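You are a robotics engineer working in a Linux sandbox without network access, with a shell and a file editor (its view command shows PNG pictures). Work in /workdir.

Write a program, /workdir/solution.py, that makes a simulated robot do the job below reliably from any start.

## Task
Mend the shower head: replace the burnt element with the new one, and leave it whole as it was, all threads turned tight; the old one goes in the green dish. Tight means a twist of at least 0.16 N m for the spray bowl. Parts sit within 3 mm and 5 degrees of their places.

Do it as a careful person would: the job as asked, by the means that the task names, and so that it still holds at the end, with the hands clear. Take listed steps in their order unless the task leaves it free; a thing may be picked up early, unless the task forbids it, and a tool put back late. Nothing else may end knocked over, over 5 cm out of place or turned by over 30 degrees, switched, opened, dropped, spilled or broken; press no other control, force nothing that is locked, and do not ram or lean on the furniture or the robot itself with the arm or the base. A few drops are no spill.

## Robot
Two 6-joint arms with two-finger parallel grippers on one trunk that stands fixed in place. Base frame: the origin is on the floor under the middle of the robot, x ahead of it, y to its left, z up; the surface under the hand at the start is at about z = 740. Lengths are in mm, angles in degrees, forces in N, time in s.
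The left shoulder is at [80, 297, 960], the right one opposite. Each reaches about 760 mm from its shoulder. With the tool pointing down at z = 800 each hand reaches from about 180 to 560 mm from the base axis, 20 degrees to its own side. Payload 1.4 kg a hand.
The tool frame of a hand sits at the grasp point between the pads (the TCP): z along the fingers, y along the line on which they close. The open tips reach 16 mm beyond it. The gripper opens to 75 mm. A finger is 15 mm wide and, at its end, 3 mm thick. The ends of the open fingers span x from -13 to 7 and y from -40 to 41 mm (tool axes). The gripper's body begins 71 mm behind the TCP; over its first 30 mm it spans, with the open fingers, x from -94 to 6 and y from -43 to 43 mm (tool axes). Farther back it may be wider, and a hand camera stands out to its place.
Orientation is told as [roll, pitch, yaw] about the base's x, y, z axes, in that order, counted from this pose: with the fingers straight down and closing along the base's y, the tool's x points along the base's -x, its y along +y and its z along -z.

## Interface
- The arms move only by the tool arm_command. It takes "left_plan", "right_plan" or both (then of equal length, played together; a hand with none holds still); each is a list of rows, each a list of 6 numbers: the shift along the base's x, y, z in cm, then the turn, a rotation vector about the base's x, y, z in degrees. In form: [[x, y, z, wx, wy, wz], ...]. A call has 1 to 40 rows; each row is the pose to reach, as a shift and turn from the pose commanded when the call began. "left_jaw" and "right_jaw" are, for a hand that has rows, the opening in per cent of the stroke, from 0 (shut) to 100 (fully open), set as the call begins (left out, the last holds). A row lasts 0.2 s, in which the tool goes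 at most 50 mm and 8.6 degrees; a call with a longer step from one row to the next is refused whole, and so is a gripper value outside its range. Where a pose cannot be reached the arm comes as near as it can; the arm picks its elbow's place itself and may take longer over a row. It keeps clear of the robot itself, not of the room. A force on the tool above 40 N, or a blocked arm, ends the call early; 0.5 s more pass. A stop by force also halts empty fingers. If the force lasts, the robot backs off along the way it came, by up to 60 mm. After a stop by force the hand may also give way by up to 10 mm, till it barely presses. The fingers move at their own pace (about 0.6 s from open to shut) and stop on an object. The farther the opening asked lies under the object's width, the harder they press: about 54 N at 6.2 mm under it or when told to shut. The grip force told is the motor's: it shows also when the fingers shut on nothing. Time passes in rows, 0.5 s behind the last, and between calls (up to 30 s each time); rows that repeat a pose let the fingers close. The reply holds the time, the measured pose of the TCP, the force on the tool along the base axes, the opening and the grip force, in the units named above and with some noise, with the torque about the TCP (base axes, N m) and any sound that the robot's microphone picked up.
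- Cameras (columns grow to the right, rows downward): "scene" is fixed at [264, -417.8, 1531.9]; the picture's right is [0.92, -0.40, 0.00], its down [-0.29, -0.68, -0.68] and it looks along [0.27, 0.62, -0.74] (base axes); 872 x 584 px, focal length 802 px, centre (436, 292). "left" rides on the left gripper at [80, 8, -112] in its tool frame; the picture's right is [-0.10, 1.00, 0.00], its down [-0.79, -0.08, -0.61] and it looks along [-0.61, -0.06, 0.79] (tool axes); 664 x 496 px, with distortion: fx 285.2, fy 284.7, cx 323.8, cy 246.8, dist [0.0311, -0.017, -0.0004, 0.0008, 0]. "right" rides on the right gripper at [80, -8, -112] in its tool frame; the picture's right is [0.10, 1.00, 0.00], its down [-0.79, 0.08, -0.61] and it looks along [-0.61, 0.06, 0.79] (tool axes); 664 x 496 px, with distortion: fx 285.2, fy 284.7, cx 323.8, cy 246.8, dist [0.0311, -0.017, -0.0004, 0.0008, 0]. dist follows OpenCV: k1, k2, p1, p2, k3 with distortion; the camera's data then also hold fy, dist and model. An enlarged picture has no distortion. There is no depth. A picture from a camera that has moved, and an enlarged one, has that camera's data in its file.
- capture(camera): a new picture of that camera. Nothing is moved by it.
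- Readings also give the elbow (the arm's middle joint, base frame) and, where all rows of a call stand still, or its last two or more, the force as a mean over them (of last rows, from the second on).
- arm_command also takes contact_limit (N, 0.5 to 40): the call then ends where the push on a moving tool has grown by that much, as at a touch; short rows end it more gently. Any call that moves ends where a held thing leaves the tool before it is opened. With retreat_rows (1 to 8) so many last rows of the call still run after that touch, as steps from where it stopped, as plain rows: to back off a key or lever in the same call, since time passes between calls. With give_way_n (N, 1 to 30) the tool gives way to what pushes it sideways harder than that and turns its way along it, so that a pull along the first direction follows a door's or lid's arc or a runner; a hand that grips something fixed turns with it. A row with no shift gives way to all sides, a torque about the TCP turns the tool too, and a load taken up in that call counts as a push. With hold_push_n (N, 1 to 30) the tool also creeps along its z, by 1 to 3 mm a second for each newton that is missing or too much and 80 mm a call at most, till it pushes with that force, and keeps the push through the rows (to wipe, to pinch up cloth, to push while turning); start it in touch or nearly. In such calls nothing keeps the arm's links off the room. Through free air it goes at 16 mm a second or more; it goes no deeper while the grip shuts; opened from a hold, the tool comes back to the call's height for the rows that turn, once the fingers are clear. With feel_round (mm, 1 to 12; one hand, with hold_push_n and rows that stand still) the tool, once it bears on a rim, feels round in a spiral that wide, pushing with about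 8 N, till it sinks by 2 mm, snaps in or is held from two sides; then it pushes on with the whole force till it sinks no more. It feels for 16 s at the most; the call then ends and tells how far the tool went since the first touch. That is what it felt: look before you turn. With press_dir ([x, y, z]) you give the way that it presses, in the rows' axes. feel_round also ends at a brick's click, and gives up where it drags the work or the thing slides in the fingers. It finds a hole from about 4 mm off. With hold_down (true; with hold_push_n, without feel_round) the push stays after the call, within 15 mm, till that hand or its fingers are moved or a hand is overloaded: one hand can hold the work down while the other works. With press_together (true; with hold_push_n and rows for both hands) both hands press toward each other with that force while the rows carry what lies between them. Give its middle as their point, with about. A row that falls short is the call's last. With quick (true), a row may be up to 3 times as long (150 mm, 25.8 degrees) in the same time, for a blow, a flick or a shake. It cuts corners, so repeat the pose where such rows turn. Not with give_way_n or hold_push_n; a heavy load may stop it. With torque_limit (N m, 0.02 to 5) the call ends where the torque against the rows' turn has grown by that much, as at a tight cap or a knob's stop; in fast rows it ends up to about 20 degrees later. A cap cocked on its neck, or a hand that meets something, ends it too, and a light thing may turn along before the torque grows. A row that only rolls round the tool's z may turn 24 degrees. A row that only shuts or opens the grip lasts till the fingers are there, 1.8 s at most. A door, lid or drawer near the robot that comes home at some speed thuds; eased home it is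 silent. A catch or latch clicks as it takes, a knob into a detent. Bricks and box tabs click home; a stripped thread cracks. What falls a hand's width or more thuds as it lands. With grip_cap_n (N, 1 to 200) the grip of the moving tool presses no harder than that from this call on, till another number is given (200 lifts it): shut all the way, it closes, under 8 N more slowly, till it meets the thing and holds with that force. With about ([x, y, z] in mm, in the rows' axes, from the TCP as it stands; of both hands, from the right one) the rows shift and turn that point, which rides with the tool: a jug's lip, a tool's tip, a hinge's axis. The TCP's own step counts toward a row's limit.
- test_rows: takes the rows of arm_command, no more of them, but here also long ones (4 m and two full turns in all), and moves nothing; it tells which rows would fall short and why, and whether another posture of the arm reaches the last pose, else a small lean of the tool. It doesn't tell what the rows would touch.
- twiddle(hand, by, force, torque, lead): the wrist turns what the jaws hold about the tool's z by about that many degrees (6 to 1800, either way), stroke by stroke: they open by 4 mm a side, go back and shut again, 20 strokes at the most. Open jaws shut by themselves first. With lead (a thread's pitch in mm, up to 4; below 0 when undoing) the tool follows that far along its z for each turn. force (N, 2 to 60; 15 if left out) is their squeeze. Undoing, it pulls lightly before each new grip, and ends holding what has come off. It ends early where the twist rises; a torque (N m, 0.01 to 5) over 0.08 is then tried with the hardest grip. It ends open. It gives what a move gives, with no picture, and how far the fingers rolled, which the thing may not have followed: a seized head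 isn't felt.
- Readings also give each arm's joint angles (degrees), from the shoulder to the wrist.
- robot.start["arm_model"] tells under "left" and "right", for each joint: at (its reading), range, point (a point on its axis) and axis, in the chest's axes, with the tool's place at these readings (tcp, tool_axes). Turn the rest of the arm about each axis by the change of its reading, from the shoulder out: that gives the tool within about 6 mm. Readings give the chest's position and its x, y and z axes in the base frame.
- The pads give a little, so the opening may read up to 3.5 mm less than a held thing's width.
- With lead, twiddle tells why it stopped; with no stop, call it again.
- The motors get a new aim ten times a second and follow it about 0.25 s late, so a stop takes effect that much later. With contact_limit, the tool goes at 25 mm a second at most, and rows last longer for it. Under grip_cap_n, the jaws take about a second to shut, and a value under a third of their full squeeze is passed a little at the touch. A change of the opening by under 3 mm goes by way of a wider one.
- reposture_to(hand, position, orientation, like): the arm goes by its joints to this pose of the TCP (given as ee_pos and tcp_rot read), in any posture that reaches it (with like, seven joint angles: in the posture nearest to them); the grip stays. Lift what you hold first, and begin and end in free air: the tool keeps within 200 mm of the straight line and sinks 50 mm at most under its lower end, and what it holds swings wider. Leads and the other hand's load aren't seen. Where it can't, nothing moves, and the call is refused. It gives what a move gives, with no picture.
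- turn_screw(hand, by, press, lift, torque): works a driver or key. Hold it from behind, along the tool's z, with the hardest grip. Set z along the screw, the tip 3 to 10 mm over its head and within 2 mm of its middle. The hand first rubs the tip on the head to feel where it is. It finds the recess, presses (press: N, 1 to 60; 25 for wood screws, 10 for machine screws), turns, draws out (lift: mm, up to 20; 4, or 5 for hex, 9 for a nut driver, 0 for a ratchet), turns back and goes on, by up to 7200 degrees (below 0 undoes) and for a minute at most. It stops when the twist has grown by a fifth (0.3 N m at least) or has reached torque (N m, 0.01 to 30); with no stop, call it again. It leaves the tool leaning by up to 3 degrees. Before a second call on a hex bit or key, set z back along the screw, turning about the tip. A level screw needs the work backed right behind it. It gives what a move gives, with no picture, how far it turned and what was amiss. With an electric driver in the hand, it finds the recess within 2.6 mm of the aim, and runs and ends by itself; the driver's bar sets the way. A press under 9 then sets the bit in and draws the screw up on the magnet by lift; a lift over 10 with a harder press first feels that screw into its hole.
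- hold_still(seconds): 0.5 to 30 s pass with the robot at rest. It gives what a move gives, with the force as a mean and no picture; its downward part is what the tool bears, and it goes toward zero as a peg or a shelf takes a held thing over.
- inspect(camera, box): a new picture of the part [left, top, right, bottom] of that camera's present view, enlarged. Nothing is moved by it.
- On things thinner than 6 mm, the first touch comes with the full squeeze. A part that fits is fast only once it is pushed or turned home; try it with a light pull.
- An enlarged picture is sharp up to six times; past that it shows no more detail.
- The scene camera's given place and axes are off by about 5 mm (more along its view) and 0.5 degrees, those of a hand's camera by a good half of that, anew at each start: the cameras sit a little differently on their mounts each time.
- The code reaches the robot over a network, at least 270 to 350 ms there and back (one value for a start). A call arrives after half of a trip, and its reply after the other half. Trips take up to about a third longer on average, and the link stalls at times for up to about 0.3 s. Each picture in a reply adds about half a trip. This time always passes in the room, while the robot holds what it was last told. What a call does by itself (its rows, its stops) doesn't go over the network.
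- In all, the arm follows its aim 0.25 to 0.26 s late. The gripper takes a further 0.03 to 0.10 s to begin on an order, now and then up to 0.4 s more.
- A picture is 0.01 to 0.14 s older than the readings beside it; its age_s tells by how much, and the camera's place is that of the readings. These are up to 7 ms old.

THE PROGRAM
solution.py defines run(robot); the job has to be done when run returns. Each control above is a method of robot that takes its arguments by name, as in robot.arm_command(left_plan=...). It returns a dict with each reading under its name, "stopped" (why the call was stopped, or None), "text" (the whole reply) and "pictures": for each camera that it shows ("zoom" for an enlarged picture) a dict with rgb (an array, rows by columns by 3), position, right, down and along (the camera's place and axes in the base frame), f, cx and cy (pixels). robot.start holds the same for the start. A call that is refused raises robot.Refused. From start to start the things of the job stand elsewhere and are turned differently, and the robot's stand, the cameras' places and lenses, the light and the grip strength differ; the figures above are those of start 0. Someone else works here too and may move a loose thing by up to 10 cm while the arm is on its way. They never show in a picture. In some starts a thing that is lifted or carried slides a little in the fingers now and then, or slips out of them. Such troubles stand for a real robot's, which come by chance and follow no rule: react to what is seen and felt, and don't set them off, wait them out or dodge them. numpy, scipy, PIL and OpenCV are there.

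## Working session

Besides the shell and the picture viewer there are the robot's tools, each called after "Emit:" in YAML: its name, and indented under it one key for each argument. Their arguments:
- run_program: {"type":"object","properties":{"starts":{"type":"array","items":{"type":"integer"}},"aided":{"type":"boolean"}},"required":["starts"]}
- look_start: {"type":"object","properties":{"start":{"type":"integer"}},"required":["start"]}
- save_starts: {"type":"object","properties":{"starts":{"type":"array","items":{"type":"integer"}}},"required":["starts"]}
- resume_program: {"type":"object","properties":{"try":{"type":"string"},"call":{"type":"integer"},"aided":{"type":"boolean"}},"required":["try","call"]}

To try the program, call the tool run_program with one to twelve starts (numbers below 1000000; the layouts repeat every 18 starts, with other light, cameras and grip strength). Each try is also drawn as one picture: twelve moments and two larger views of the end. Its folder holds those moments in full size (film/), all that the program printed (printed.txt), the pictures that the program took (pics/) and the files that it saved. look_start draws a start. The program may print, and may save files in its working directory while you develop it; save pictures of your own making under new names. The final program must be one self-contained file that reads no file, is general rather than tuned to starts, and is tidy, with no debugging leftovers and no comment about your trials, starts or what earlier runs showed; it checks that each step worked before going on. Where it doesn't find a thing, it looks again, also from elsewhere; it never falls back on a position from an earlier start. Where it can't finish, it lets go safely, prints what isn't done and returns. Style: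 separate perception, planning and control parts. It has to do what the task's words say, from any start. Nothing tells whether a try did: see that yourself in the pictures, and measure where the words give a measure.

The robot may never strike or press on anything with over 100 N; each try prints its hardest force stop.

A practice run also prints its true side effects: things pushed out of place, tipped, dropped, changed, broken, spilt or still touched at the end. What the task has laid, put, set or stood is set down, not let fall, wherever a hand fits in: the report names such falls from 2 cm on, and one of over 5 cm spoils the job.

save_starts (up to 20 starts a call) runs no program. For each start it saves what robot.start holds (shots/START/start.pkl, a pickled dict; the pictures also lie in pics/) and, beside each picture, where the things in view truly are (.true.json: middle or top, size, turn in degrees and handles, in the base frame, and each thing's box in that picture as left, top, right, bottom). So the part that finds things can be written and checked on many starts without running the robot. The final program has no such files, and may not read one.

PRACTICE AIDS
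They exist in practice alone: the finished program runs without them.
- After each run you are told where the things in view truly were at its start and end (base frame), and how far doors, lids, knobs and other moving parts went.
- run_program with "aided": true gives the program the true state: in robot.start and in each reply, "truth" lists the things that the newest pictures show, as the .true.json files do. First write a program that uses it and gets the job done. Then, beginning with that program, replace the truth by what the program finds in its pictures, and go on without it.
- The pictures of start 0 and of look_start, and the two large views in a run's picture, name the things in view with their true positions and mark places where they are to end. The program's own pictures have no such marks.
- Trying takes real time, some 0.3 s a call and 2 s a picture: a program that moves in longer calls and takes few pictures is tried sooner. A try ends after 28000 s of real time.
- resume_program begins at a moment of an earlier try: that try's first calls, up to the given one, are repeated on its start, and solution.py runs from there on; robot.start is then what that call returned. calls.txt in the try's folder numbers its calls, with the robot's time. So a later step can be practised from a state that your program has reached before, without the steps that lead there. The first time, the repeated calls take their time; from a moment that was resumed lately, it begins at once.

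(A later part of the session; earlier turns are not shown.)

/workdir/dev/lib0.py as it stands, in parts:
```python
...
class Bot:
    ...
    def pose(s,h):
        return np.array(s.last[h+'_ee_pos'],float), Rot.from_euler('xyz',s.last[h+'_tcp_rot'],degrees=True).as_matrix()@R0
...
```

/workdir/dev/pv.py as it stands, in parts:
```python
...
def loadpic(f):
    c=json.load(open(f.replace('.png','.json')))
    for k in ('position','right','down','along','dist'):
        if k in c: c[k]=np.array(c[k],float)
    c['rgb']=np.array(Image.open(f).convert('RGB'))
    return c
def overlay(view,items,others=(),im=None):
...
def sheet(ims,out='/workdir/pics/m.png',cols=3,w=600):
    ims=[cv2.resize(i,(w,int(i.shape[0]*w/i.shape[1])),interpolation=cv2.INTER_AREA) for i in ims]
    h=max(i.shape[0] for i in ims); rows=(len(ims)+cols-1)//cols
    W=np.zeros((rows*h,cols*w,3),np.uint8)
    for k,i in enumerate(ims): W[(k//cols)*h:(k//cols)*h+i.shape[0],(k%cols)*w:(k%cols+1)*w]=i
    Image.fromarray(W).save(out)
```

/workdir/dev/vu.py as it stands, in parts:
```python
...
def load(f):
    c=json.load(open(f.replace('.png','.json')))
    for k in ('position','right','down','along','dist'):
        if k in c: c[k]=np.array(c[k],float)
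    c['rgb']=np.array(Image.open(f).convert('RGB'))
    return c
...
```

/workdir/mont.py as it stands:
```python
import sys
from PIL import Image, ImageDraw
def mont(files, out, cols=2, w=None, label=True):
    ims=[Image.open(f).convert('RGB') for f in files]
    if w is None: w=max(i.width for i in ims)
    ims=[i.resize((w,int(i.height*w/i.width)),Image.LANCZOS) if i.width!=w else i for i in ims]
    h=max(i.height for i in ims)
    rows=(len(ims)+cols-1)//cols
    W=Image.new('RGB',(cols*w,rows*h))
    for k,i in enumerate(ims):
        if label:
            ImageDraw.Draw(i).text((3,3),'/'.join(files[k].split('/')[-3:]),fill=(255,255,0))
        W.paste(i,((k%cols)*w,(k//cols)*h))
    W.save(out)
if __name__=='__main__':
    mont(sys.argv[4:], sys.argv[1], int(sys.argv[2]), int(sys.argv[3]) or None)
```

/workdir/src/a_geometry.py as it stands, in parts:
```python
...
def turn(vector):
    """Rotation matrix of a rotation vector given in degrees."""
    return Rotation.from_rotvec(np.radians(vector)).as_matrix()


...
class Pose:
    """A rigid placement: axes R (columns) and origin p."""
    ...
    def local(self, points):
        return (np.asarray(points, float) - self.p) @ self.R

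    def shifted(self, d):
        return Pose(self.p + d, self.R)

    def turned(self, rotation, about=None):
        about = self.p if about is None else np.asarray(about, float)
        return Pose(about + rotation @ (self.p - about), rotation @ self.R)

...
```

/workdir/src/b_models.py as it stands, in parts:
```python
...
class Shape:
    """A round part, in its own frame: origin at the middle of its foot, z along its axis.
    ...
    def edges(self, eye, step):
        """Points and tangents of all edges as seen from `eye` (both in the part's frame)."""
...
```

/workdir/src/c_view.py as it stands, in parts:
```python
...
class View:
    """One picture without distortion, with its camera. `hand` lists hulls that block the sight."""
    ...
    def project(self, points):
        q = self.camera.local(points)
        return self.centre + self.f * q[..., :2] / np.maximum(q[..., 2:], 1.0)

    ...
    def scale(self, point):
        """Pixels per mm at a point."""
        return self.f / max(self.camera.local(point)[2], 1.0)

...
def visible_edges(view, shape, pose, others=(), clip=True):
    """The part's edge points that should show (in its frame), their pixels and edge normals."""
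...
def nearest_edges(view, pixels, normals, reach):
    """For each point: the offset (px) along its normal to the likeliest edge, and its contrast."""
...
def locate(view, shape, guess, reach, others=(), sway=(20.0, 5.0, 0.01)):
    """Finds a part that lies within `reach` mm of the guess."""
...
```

```bash
cd /workdir; cat dev/lib0.py; cat dev/ik.py; cat /tmp/a.py
```

```text
import numpy as np, pickle, time, json
from scipy.spatial.transform import Rotation as Rot
np.set_printoptions(precision=2,suppress=True,linewidth=160)
R0=np.diag([-1.,1,-1])
def Rz(a): return Rot.from_euler('z',a,degrees=True).as_matrix()
def Ry(a): return Rot.from_euler('y',a,degrees=True).as_matrix()
def Rx(a): return Rot.from_euler('x',a,degrees=True).as_matrix()
def ori(yaw,lean=0): return Rz(yaw)@Ry(-lean)@R0
def rv(R): return np.degrees(Rot.from_matrix(R).as_rotvec())
def Rv(v): return Rot.from_rotvec(np.radians(v)).as_matrix()
LOG=[]
class Bot:
    def __init__(s,robot):
        s.r=robot; s.last=dict(robot.start); s.n=0
        s.cmd={h:s.pose(h) for h in ('left','right')}
    def pose(s,h):
        return np.array(s.last[h+'_ee_pos'],float), Rot.from_euler('xyz',s.last[h+'_tcp_rot'],degrees=True).as_matrix()@R0
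    def call(s,name,quiet=False,**kw):
        r=getattr(s.r,name)(**kw); s.n+=1
        s.last.update({k:v for k,v in r.items()})
        LOG.append((s.n,name,kw,{k:v for k,v in r.items() if k!='pictures'}))
        return r
    def show(s,h,tag=''):
        L=s.last
        print(f"[{s.n}] t={L['time']} {tag} {h} p={L[h+'_ee_pos']} r={L[h+'_tcp_rot']} F={L[h+'_wrist_force']} T={L[h+'_torque']} w={L[h+'_width']} g={L[h+'_grasp_force']} q={L[h+'_joint angles']} stop={L['stopped']} pics={list(L.get('pictures',{}))}")
    def extra(s):
        for l in s.last['text'].split('\n'):
            if not l.startswith(("left joints","right joints",'left_','right_','time','chest')): print('    >',l)
    def rel(s,h,d,w=(0,0,0),step=30,astep=7,hold=0,jaw=None,tag='',**kw):
        d=np.array(d,float);w=np.array(w,float)
        n=max(1,int(np.ceil(max(np.linalg.norm(d)/step,np.linalg.norm(w)/astep))))
        rows=[list(np.r_[d/10*i/n,w*i/n]) for i in range(1,n+1)]
        rows+=[rows[-1]]*hold
        kw[h+'_plan']=[[float(x) for x in r] for r in rows]
        if jaw is not None: kw[h+'_jaw']=jaw
        r=s.call('arm_command',**kw)
        p,R=s.cmd[h]; s.cmd[h]=(p+d,Rv(w)@R)
        s.show(h,tag); s.extra()
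        return r
    def goto(s,h,p,R,**kw):
        cp,cR=s.pose(h)
        return s.rel(h,np.array(p)-cp,rv(R@cR.T),**kw)
    def truth(s):
        t=s.last.get('truth')
        return {o['name']:o for o in (t['things'] if isinstance(t,dict) else t)}
    def save(s):
        pickle.dump(LOG,open('log.pkl','wb'))
def proj(c,P):
    d=np.asarray(P,float)-c['position']
    z=d@c['along']
    return np.stack([c['cx']+c['f']*(d@c['right'])/z,c['cy']+c['f']*(d@c['down'])/z],-1)
def cam_of(b,h):
    p,R=b.pose(h); s=1 if h=='left' else -1
    a=np.array([-0.61,-0.06*s,0.79]);r=np.array([-0.10*s,1,0]);a/=np.linalg.norm(a);r-=a*(a@r);r/=np.linalg.norm(r)
    return dict(position=p+R@[80,8*s,-112],right=R@r,along=R@a,down=R@np.cross(a,r),f=285.2,cx=323.8,cy=246.8)
def zoom(b,cam,P,rad):
    c=cam_of(b,cam) if cam!='scene' else b.scene
    W,H=(872,584) if cam=='scene' else (664,496)
    u=proj(c,P); r=rad*c['f']/((np.array(P)-c['position'])@c['along'])
    box=[max(0,u[0]-r*W/H),max(0,u[1]-r),min(W,u[0]+r*W/H),min(H,u[1]+r)]
    return b.call('inspect',camera=cam,box=[int(x) for x in box])['pictures']['zoom']
def tr(b,*names):
    T=b.truth(); print('    T:',[(n,T[n]['centre'],T[n]['yaw'],T[n]['tilt']) for n in T if any(k in n for k in names)])
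def ori(yaw,lean=0,roll=0): return Rz(yaw)@Ry(-lean)@R0@Rz(roll)
def ik(side,p,R):
    """returns slack of reach (mm), wrist pitch, wrist yaw, roll (deg), joint points"""
    base=np.array([60,300. if side=='left' else -300.,960])
    W=np.asarray(p)+R@[-43.9,0,-166.3]
    az=np.arctan2(W[1]-base[1],W[0]-base[0]); u=np.array([np.cos(az),np.sin(az),0]); v=np.array([-u[1],u[0],0])
    z=R[:,2]; yawj=np.degrees(np.arcsin(z@v)); d=z-(z@v)*v; d/=np.linalg.norm(d)
    P=W-73.7*d; S=base+20*u; L=np.linalg.norm(P-S)
    slack=516.2-L; Lc=min(L,516.1)
    el=np.arctan2(P[2]-S[2],(P-S)@u)
    a1=np.arccos((264**2+Lc**2-252.2**2)/(2*264*Lc)); a2=np.arccos((252.2**2+Lc**2-264**2)/(2*252.2*Lc))
    pitch=np.degrees(el-a2-np.arctan2(d[2],d@u))-14.15
    y0=v-(v@z)*z; y0/=np.linalg.norm(y0); roll=np.degrees(np.arctan2(np.cross(y0,R[:,1])@z,y0@R[:,1]))
    E=S+264*(np.cos(el+a1)*u+[0,0,np.sin(el+a1)])
    return slack,pitch,yawj,roll,(S,E,P,W)
def cam_pose(h,eye,at,up=(0,0,1),spin=0):
    """tool pose that puts the hand camera at eye, looking at `at`"""
    s=1 if h=='left' else -1
    a=np.array([-0.61,-0.06*s,0.79]);r=np.array([-0.10*s,1,0]);a/=np.linalg.norm(a);r-=a*(a@r);r/=np.linalg.norm(r)
    Ct=np.stack([r,np.cross(a,r),a],1)
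    A=np.array(at,float)-eye;A/=np.linalg.norm(A); Rr=np.cross(up,A);Rr/=np.linalg.norm(Rr)
    Cw=np.stack([Rr,np.cross(A,Rr),A],1)@Rz(spin)
    R=Cw@Ct.T
    return np.array(eye)-R@[80,8*s,-112],R
def ori(yaw,lean=0,roll=0): return Rz(yaw)@Ry(-lean)@R0@Rz(roll)
def ik(side,p,R):
    """returns slack of reach (mm), wrist pitch, wrist yaw, roll (deg), joint points"""
    base=np.array([60,300. if side=='left' else -300.,960])
    W=np.asarray(p)+R@[-43.9,0,-166.3]
    az=np.arctan2(W[1]-base[1],W[0]-base[0]); u=np.array([np.cos(az),np.sin(az),0]); v=np.array([-u[1],u[0],0])
    z=R[:,2]; yawj=np.degrees(np.arcsin(z@v)); d=z-(z@v)*v; d/=np.linalg.norm(d)
    P=W-73.7*d; S=base+20*u; L=np.linalg.norm(P-S)
    slack=516.2-L; Lc=min(L,516.1)
    el=np.arctan2(P[2]-S[2],(P-S)@u)
    a1=np.arccos((264**2+Lc**2-252.2**2)/(2*264*Lc)); a2=np.arccos((252.2**2+Lc**2-264**2)/(2*252.2*Lc))
    pitch=np.degrees(el-a2-np.arctan2(d[2],d@u))-14.15
    y0=v-(v@z)*z; y0/=np.linalg.norm(y0); roll=np.degrees(np.arctan2(np.cross(y0,R[:,1])@z,y0@R[:,1]))
    E=S+264*(np.cos(el+a1)*u+[0,0,np.sin(el+a1)])
    return slack,pitch,yawj,roll,(S,E,P,W)
exec(open('/workdir/dev/pv.py').read())
def housing(d):
    ro,ri,H,fl,rb,hb,rr,h1,h2,rw=d
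    return Shape([(0,0),(rw,0),(rw,h1),(rr,h1),(rr,h2),(ro,h2),(ro,H),(ri,H),(ri,fl),(rb,fl),(rb,hb),(0,hb)],
      rings=[(ro,H),(ri,H),(rb,hb),(rb,fl),(rr,h1),(ro+.2,h2),(rw,0)],walls=[(ro,h2,ro,H),(rw,0,rw,h1),(rb,fl,rb,hb)])
Hs=housing([52,46.5,45,30,23,39,52.5,31,34,52])
El=Shape([(0,8),(16,8),(16,13),(14,13),(14,35),(16,35),(16,49),(0,49)],rings=[(16,8),(16,13),(16,35),(16,49)],walls=[(16,8,16,13),(16,35,16,49)])
Ch=Shape([(0,0),(27,0),(27,56),(0,56)],rings=[(27,0),(27,56),(7,56)],walls=[(27,0,27,56)])
ims=[]
for f,inner in [('007_start15/pics/064',Ch),('007_start15/pics/065',Ch),('007_start15/pics/067',Ch),('008_start15/pics/091',El),('008_start15/pics/094',El),('010_start15/pics/103',El)]:
    v=View(loadpic(f'/workdir/runs/{f}_zoom.png'))
    t=time.time()
    ip=Pose([475,190,782 if inner is Ch else 783])
    fi=locate(v,inner,ip,15)
    fh=locate(v,Hs,Pose([475,190,752]),15,[(inner,fi.pose)])
    print(f,fh.pose.p,fh.pose.axis*57.3,round(fh.share,2),'|',fi.pose.p,fi.pose.axis*57.3,round(fi.share,2),round(time.time()-t,2))
    ims.append(overlay(v,[(inner,fi.pose)],im=overlay(v,[(Hs,fh.pose)],[(inner,fi.pose)])))
sheet(ims,w=664)
```

```bash
cd /workdir; ls runs/007_start15/pics runs/008_start15/pics runs/010_start15/pics runs/011_start15/pics runs/012_start15/pics | grep -v json | tr '\n' ' '; python3 -c "
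import json
print(json.dumps(json.load(open('shots/5/pics/000_scene.true.json')))[:3000])"
```

```text
runs/007_start15/pics: 053_zoom.png 054_scene.png 063_left.png 064_zoom.png 065_zoom.png 067_zoom.png 069_zoom.png  runs/008_start15/pics: 071_zoom.png 072_scene.png 076_zoom.png 078_zoom.png 080_zoom.png 082_zoom.png 091_zoom.png 092_zoom.png 094_zoom.png  runs/010_start15/pics: 097_zoom.png 098_scene.png 103_zoom.png 105_right.png 108_zoom.png 112_zoom.png 113_zoom.png 115_zoom.png 117_zoom.png 119_zoom.png 121_zoom.png 123_zoom.png 124_scene.png  runs/011_start15/pics: 125_scene.png 126_scene.png 129_zoom.png 130_zoom.png 133_right.png 134_zoom.png 136_zoom.png 138_zoom.png 142_zoom.png  runs/012_start15/pics: 000_left.png 000_right.png 000_scene.png 005_zoom.png 006_zoom.png 010_zoom.png 014_zoom.png 015_zoom.png 017_zoom.png 018_zoom.png 021_zoom.png 022_zoom.png 026_zoom.png 029_zoom.png 031_zoom.png 034_zoom.png 036_zoom.png 039_zoom.png 041_zoom.png 044_zoom.png {"time_s": 0.0, "things": [{"name": "new element", "centre": [457.0, 153.0, 768.0], "size": [32.0, 32.0, 49.0], "yaw": -154.0, "tilt": 90, "foot_top_z": [745.0, 790.0], "box": [416, 337, 448, 367]}, {"name": "spray bowl", "centre": [475.0, 240.0, 824.0], "size": [112.0, 112.0, 72.0], "yaw": -90.0, "tilt": 0, "foot_top_z": [788.0, 860.0], "box": [393, 263, 461, 330]}, {"name": "scrap dish", "top": [475.0, -25.0, 756.0], "size": [104.0, 104.0], "yaw": -90.0}, {"name": "shower housing", "centre": [507.0, 240.0, 774.0], "size": [104.0, 167.0, 45.0], "yaw": -90.0, "tilt": 0, "foot_top_z": [752.0, 797.0], "box": [396, 295, 494, 340]}, {"name": "green dish", "centre": [475.0, -25.0, 763.0], "size": [110.0, 110.0, 22.0], "yaw": -90.0, "tilt": 0, "foot_top_z": [752.0, 774.0], "box": [441, 397, 533, 475]}, {"name":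 "shower work board", "centre": [535.0, 240.0, 761.0], "size": [720.0, 340.0, 42.0], "yaw": -90.0, "tilt": 0, "foot_top_z": [740.0, 782.0], "box": [326, 189, 659, 519]}]}
```

View /workdir/start0/pics/000_scene.png

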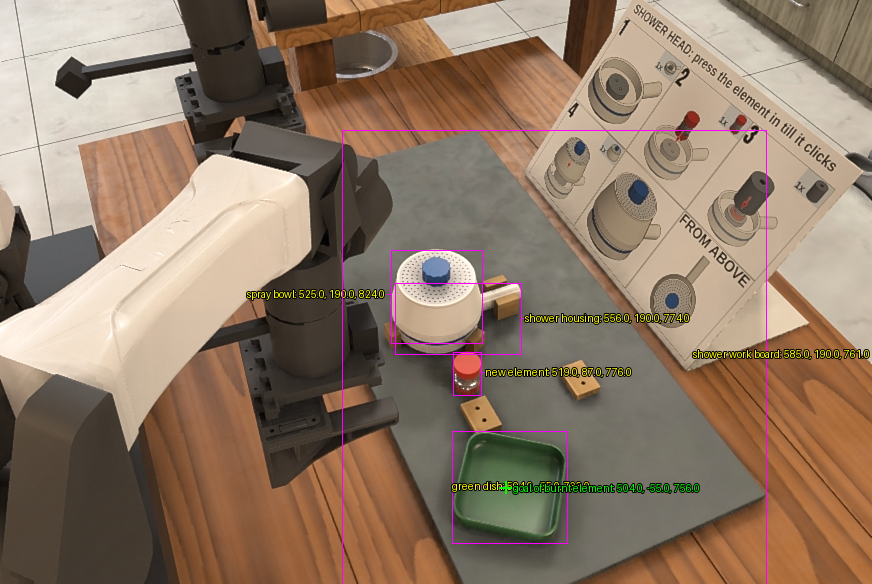

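```bash
cd /workdir; python3 mont.py pics/m.png 3 600 runs/007_start15/pics/064_zoom.png runs/008_start15/pics/091_zoom.png runs/010_start15/pics/103_zoom.png runs/010_start15/pics/113_zoom.png runs/010_start15/pics/119_zoom.png runs/010_start15/pics/123_zoom.png runs/011_start15/pics/130_zoom.png runs/011_start15/pics/136_zoom.png runs/011_start15/pics/142_zoom.png
```

```text
(no output)
```

View /workdir/pics/m.png

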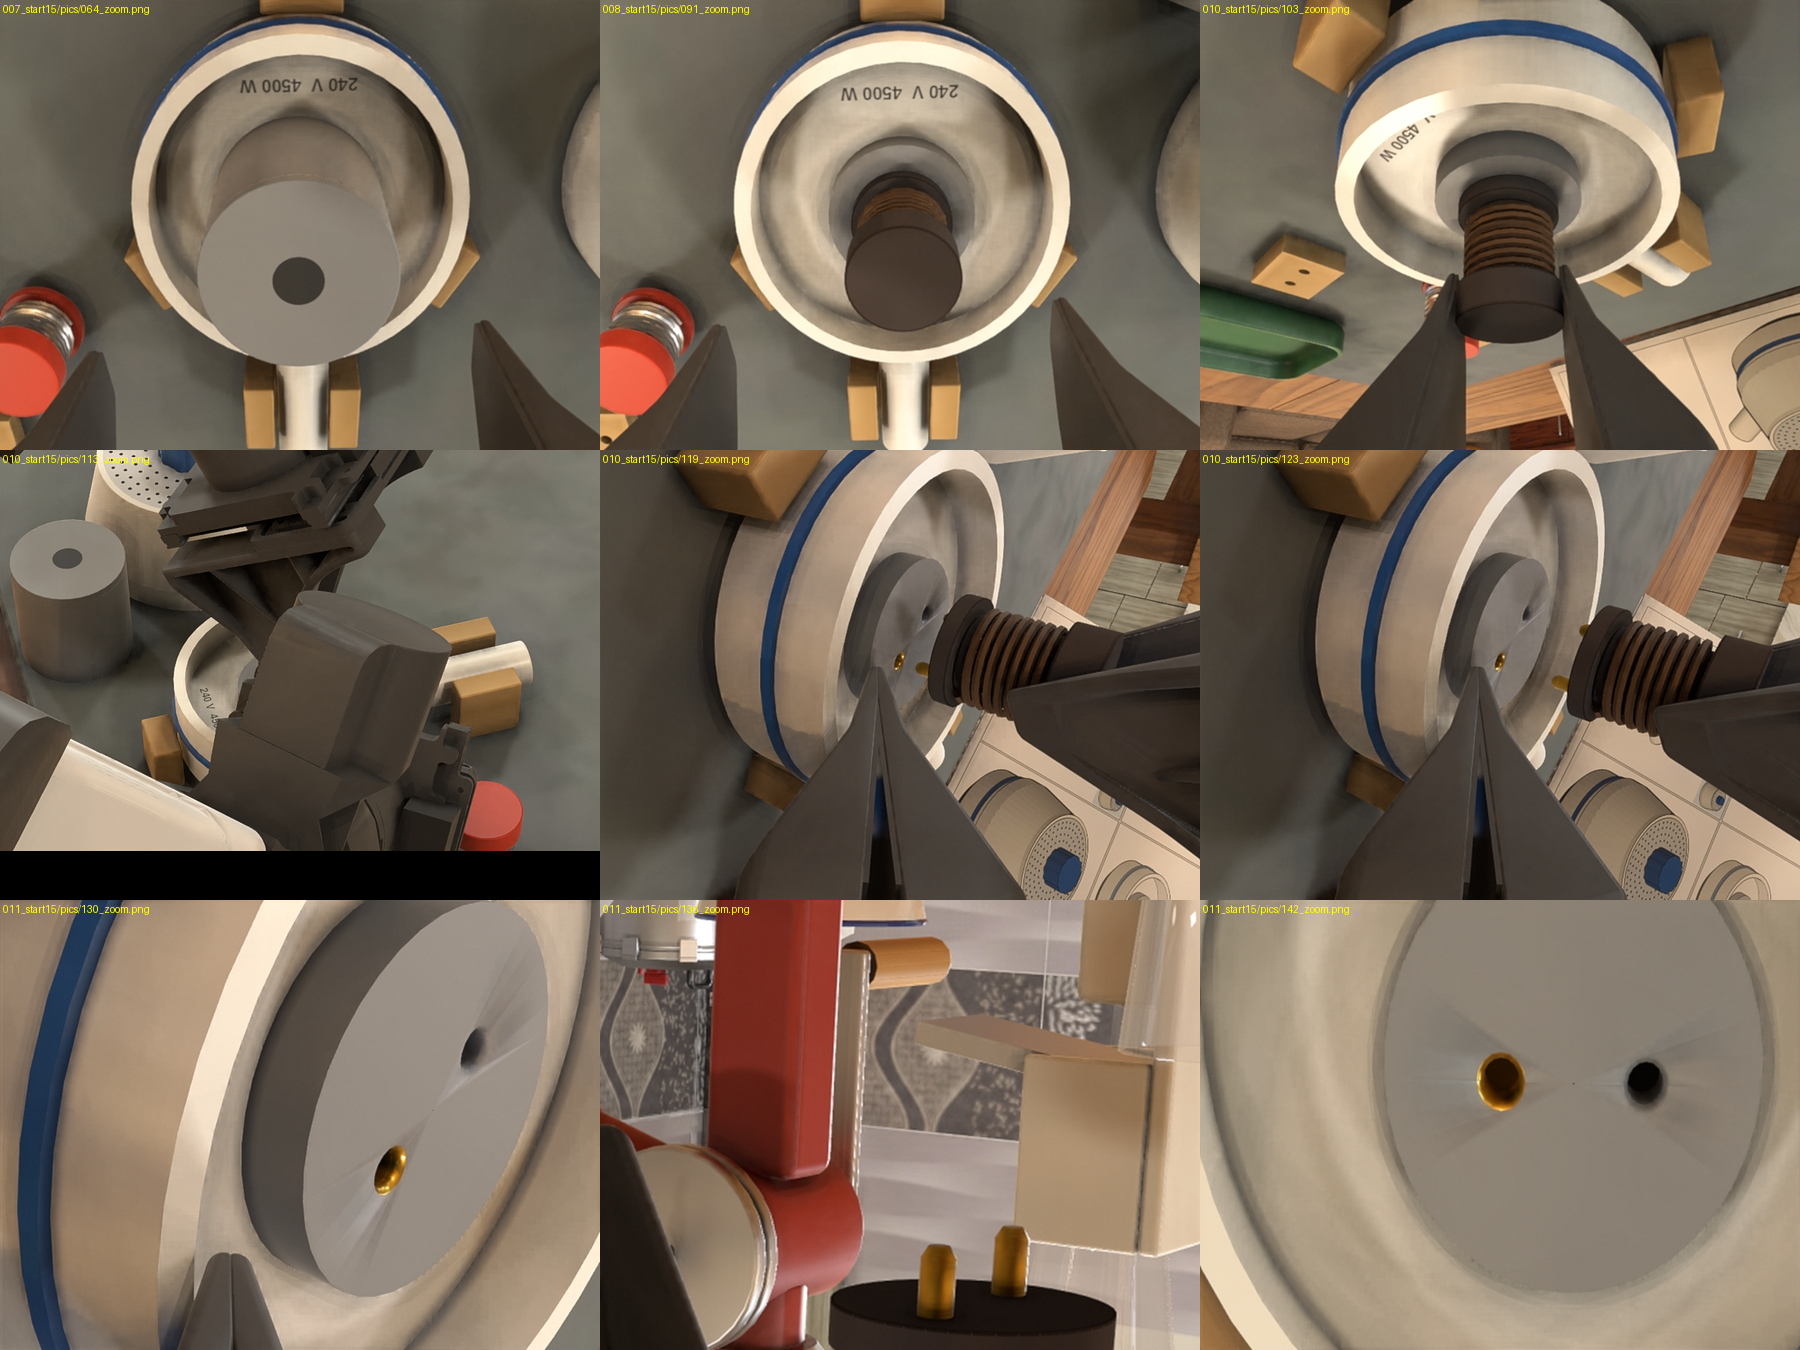

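```bash
cd /workdir; cat > /tmp/fitdims.py <<'EOF'
exec(open('/workdir/dev/pv.py').read())
from scipy.optimize import least_squares
def fitdims(make,d0,free,items,iters=4,reach=(6,4,3,2.5)):
    """items: list of (view,pose,others)."""
    d=dict(d0); poses=[i[1] for i in items]
    for it in range(iters):
        sh=make(d); data=[]
        for (v,_,oth),ps in zip(items,poses):
            p,px,n=visible_edges(v,sh,ps,oth)
            o,c=nearest_edges(v,px,n,reach[min(it,len(reach)-1)])
            eye=ps.local(v.camera.p); step=max(6.0/v.scale(ps.p),1.0)
            data.append((px+o[:,None]*n,n,np.clip((c-.025)/.1,0,1),p,eye,step))
        # per point derivative wrt dims through nearest point on the perturbed shape
        from scipy.spatial import cKDTree
        Js=[]
        for (t,n,w,p,eye,step) in data:
            base,_=sh.edges(eye,step); idx=cKDTree(base).query(p)[1]; J=[]
            for k in free:
                dd=dict(d); dd[k]+=1e-4; q,_=make(dd).edges(eye,step)
                J.append((q[idx]-base[idx])/1e-4 if len(q)==len(base) else 0*p)
            Js.append(np.array(J))
        def res(x):
            out=[]
            for i,((t,n,w,p,eye,step),J) in enumerate(zip(data,Js)):
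                y=x[len(free)+5*i:len(free)+5*i+5]
                ps=poses[i].turned(turn(poses[i].R@[y[3],y[4],0])).shifted(y[:3])
                pp=p+np.tensordot(x[:len(free)],J,1)
                out.append(np.sum((t-items[i][0].project(ps.at(pp)))*n,1)*w)
            return np.r_[np.concatenate(out),x[:len(free)]*.3]
        s=least_squares(res,np.zeros(len(free)+5*len(items)),loss='cauchy',f_scale=.7); x=s.x
        for j,k in enumerate(free): d[k]+=x[j]
        for i in range(len(poses)):
            y=x[len(free)+5*i:len(free)+5*i+5]
            poses[i]=poses[i].turned(turn(poses[i].R@[y[3],y[4],0])).shifted(y[:3])
        print(it,{k:round(d[k],2) for k in free},round(np.median(np.abs(s.fun)),3))
    return d,poses
EOF
cat > /tmp/a.py <<'EOF'
exec(open('/tmp/fitdims.py').read())
def housing(d):
    g=type('o',(),d)
    return Shape([(0,0),(g.rw,0),(g.rw,g.h1),(g.ro,g.h1),(g.ro,g.H),(g.ri,g.H),(g.ri,g.fl),(g.rb,g.fl),(g.rb,g.hb),(0,g.hb)],
      rings=[(g.ro,g.H),(g.ri,g.H),(g.rb,g.hb),(g.rb,g.fl),(g.r1,g.h1),(g.r2,g.h2)],walls=[(g.ro,g.h2,g.ro,g.H),(g.rb,g.fl,g.rb,g.hb)])
d=dict(ro=52,ri=46.5,H=45,fl=30,rb=23,hb=39,r1=52.3,r2=52.3,h1=27.5,h2=31,rw=52)
def element(d):
    g=type('o',(),d)
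    return Shape([(0,g.a),(g.r,g.a),(g.r,g.b),(g.rc,g.b),(g.rc,g.c),(16,g.c),(16,49),(0,49)],rings=[(g.r,g.a),(g.r,g.b),(16,g.c),(g.rt,49)],walls=[(g.r,g.a,g.r,g.b),(16,g.c,16,49)])
e=dict(r=16,a=8,b=13,rc=14,c=36.5,rt=15.8)
El=element(e)
Ch=Shape([(0,0),(27,0),(27,56),(0,56)],rings=[(27,0),(27,56),(7,56)],walls=[(27,0,27,56)])
items=[];eit=[]
for f,inner in [('007_start15/pics/064',Ch),('007_start15/pics/065',Ch),('007_start15/pics/067',Ch),('008_start15/pics/091',El),('008_start15/pics/094',El),('010_start15/pics/103',El),('010_start15/pics/119',None),('010_start15/pics/123',None),('011_start15/pics/129',None),('011_start15/pics/130',None)]:
    v=View(loadpic(f'/workdir/runs/{f}_zoom.png'))
    oth=[]
    if inner is not None:
        ip=Pose([475,190,782 if inner is Ch else 783])
        fi=locate(v,inner,ip,15); oth=[(inner,fi.pose)]
        if inner is El: eit.append((v,fi.pose,[]))
    fh=locate(v,housing(d),Pose([475,190,752]),15,oth)
    print(f,fh.pose.p,fh.pose.axis*57.3,round(fh.share,2))
    items.append((v,fh.pose,oth))
d,poses=fitdims(housing,d,['ri','fl','rb','hb','r1','r2','h1','h2'],items,5)
sheet([overlay(v,[(housing(d),p)],o) for (v,_,o),p in zip(items,poses)][1:],w=600)
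EOF
python3 /tmp/a.py
```

```text
007_start15/pics/064 [475.04 189.24 754.2 ] [-0.6  0.4 57.3] 0.69
007_start15/pics/065 [467.83 185.25 747.16] [ 0.06 -0.29 57.3 ] 0.72
007_start15/pics/067 [474.98 190.43 752.29] [ 0.33 -2.62 57.24] 0.69
008_start15/pics/091 [473.55 190.01 756.18] [-0.88  0.59 57.29] 0.53
008_start15/pics/094 [474.93 189.91 752.34] [ 0.38 -2.66 57.24] 0.68
010_start15/pics/103 [480.58 190.8  752.52] [-1.42 -1.77 57.26] 0.66
010_start15/pics/119 [472.16 201.04 760.31] [-1.82  1.03 57.26] 0.28
010_start15/pics/123 [469.88 198.56 761.77] [-3.88  0.63 57.16] 0.5
011_start15/pics/129 [484.75 190.21 754.93] [-2.55 -6.69 56.85] 1.0
011_start15/pics/130 [495.2  207.61 749.19] [-2.07 -1.14 57.25] 0.34
0 {'ri': np.float64(46.78), 'fl': np.float64(30.1), 'rb': np.float64(23.42), 'hb': np.float64(38.9), 'r1': np.float64(52.95), 'r2': np.float64(52.06), 'h1': np.float64(26.65), 'h2': np.float64(30.27)} 0.21
1 {'ri': np.float64(46.79), 'fl': np.float64(30.06), 'rb': np.float64(23.42), 'hb': np.float64(38.91), 'r1': np.float64(53.21), 'r2': np.float64(52.03), 'h1': np.float64(26.95), 'h2': np.float64(30.21)} 0.158
2 {'ri': np.float64(46.79), 'fl': np.float64(30.05), 'rb': np.float64(23.42), 'hb': np.float64(38.92), 'r1': np.float64(53.31), 'r2': np.float64(52.02), 'h1': np.float64(27.09), 'h2': np.float64(30.2)} 0.152
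3 {'ri': np.float64(46.79), 'fl': np.float64(30.05), 'rb': np.float64(23.41), 'hb': np.float64(38.91), 'r1': np.float64(53.35), 'r2': np.float64(52.01), 'h1': np.float64(27.15), 'h2': np.float64(30.19)} 0.141
4 {'ri': np.float64(46.79), 'fl': np.float64(30.05), 'rb': np.float64(23.42), 'hb': np.float64(38.92), 'r1': np.float64(53.38), 'r2': np.float64(52.01), 'h1': np.float64(27.18), 'h2': np.float64(30.18)} 0.145
```

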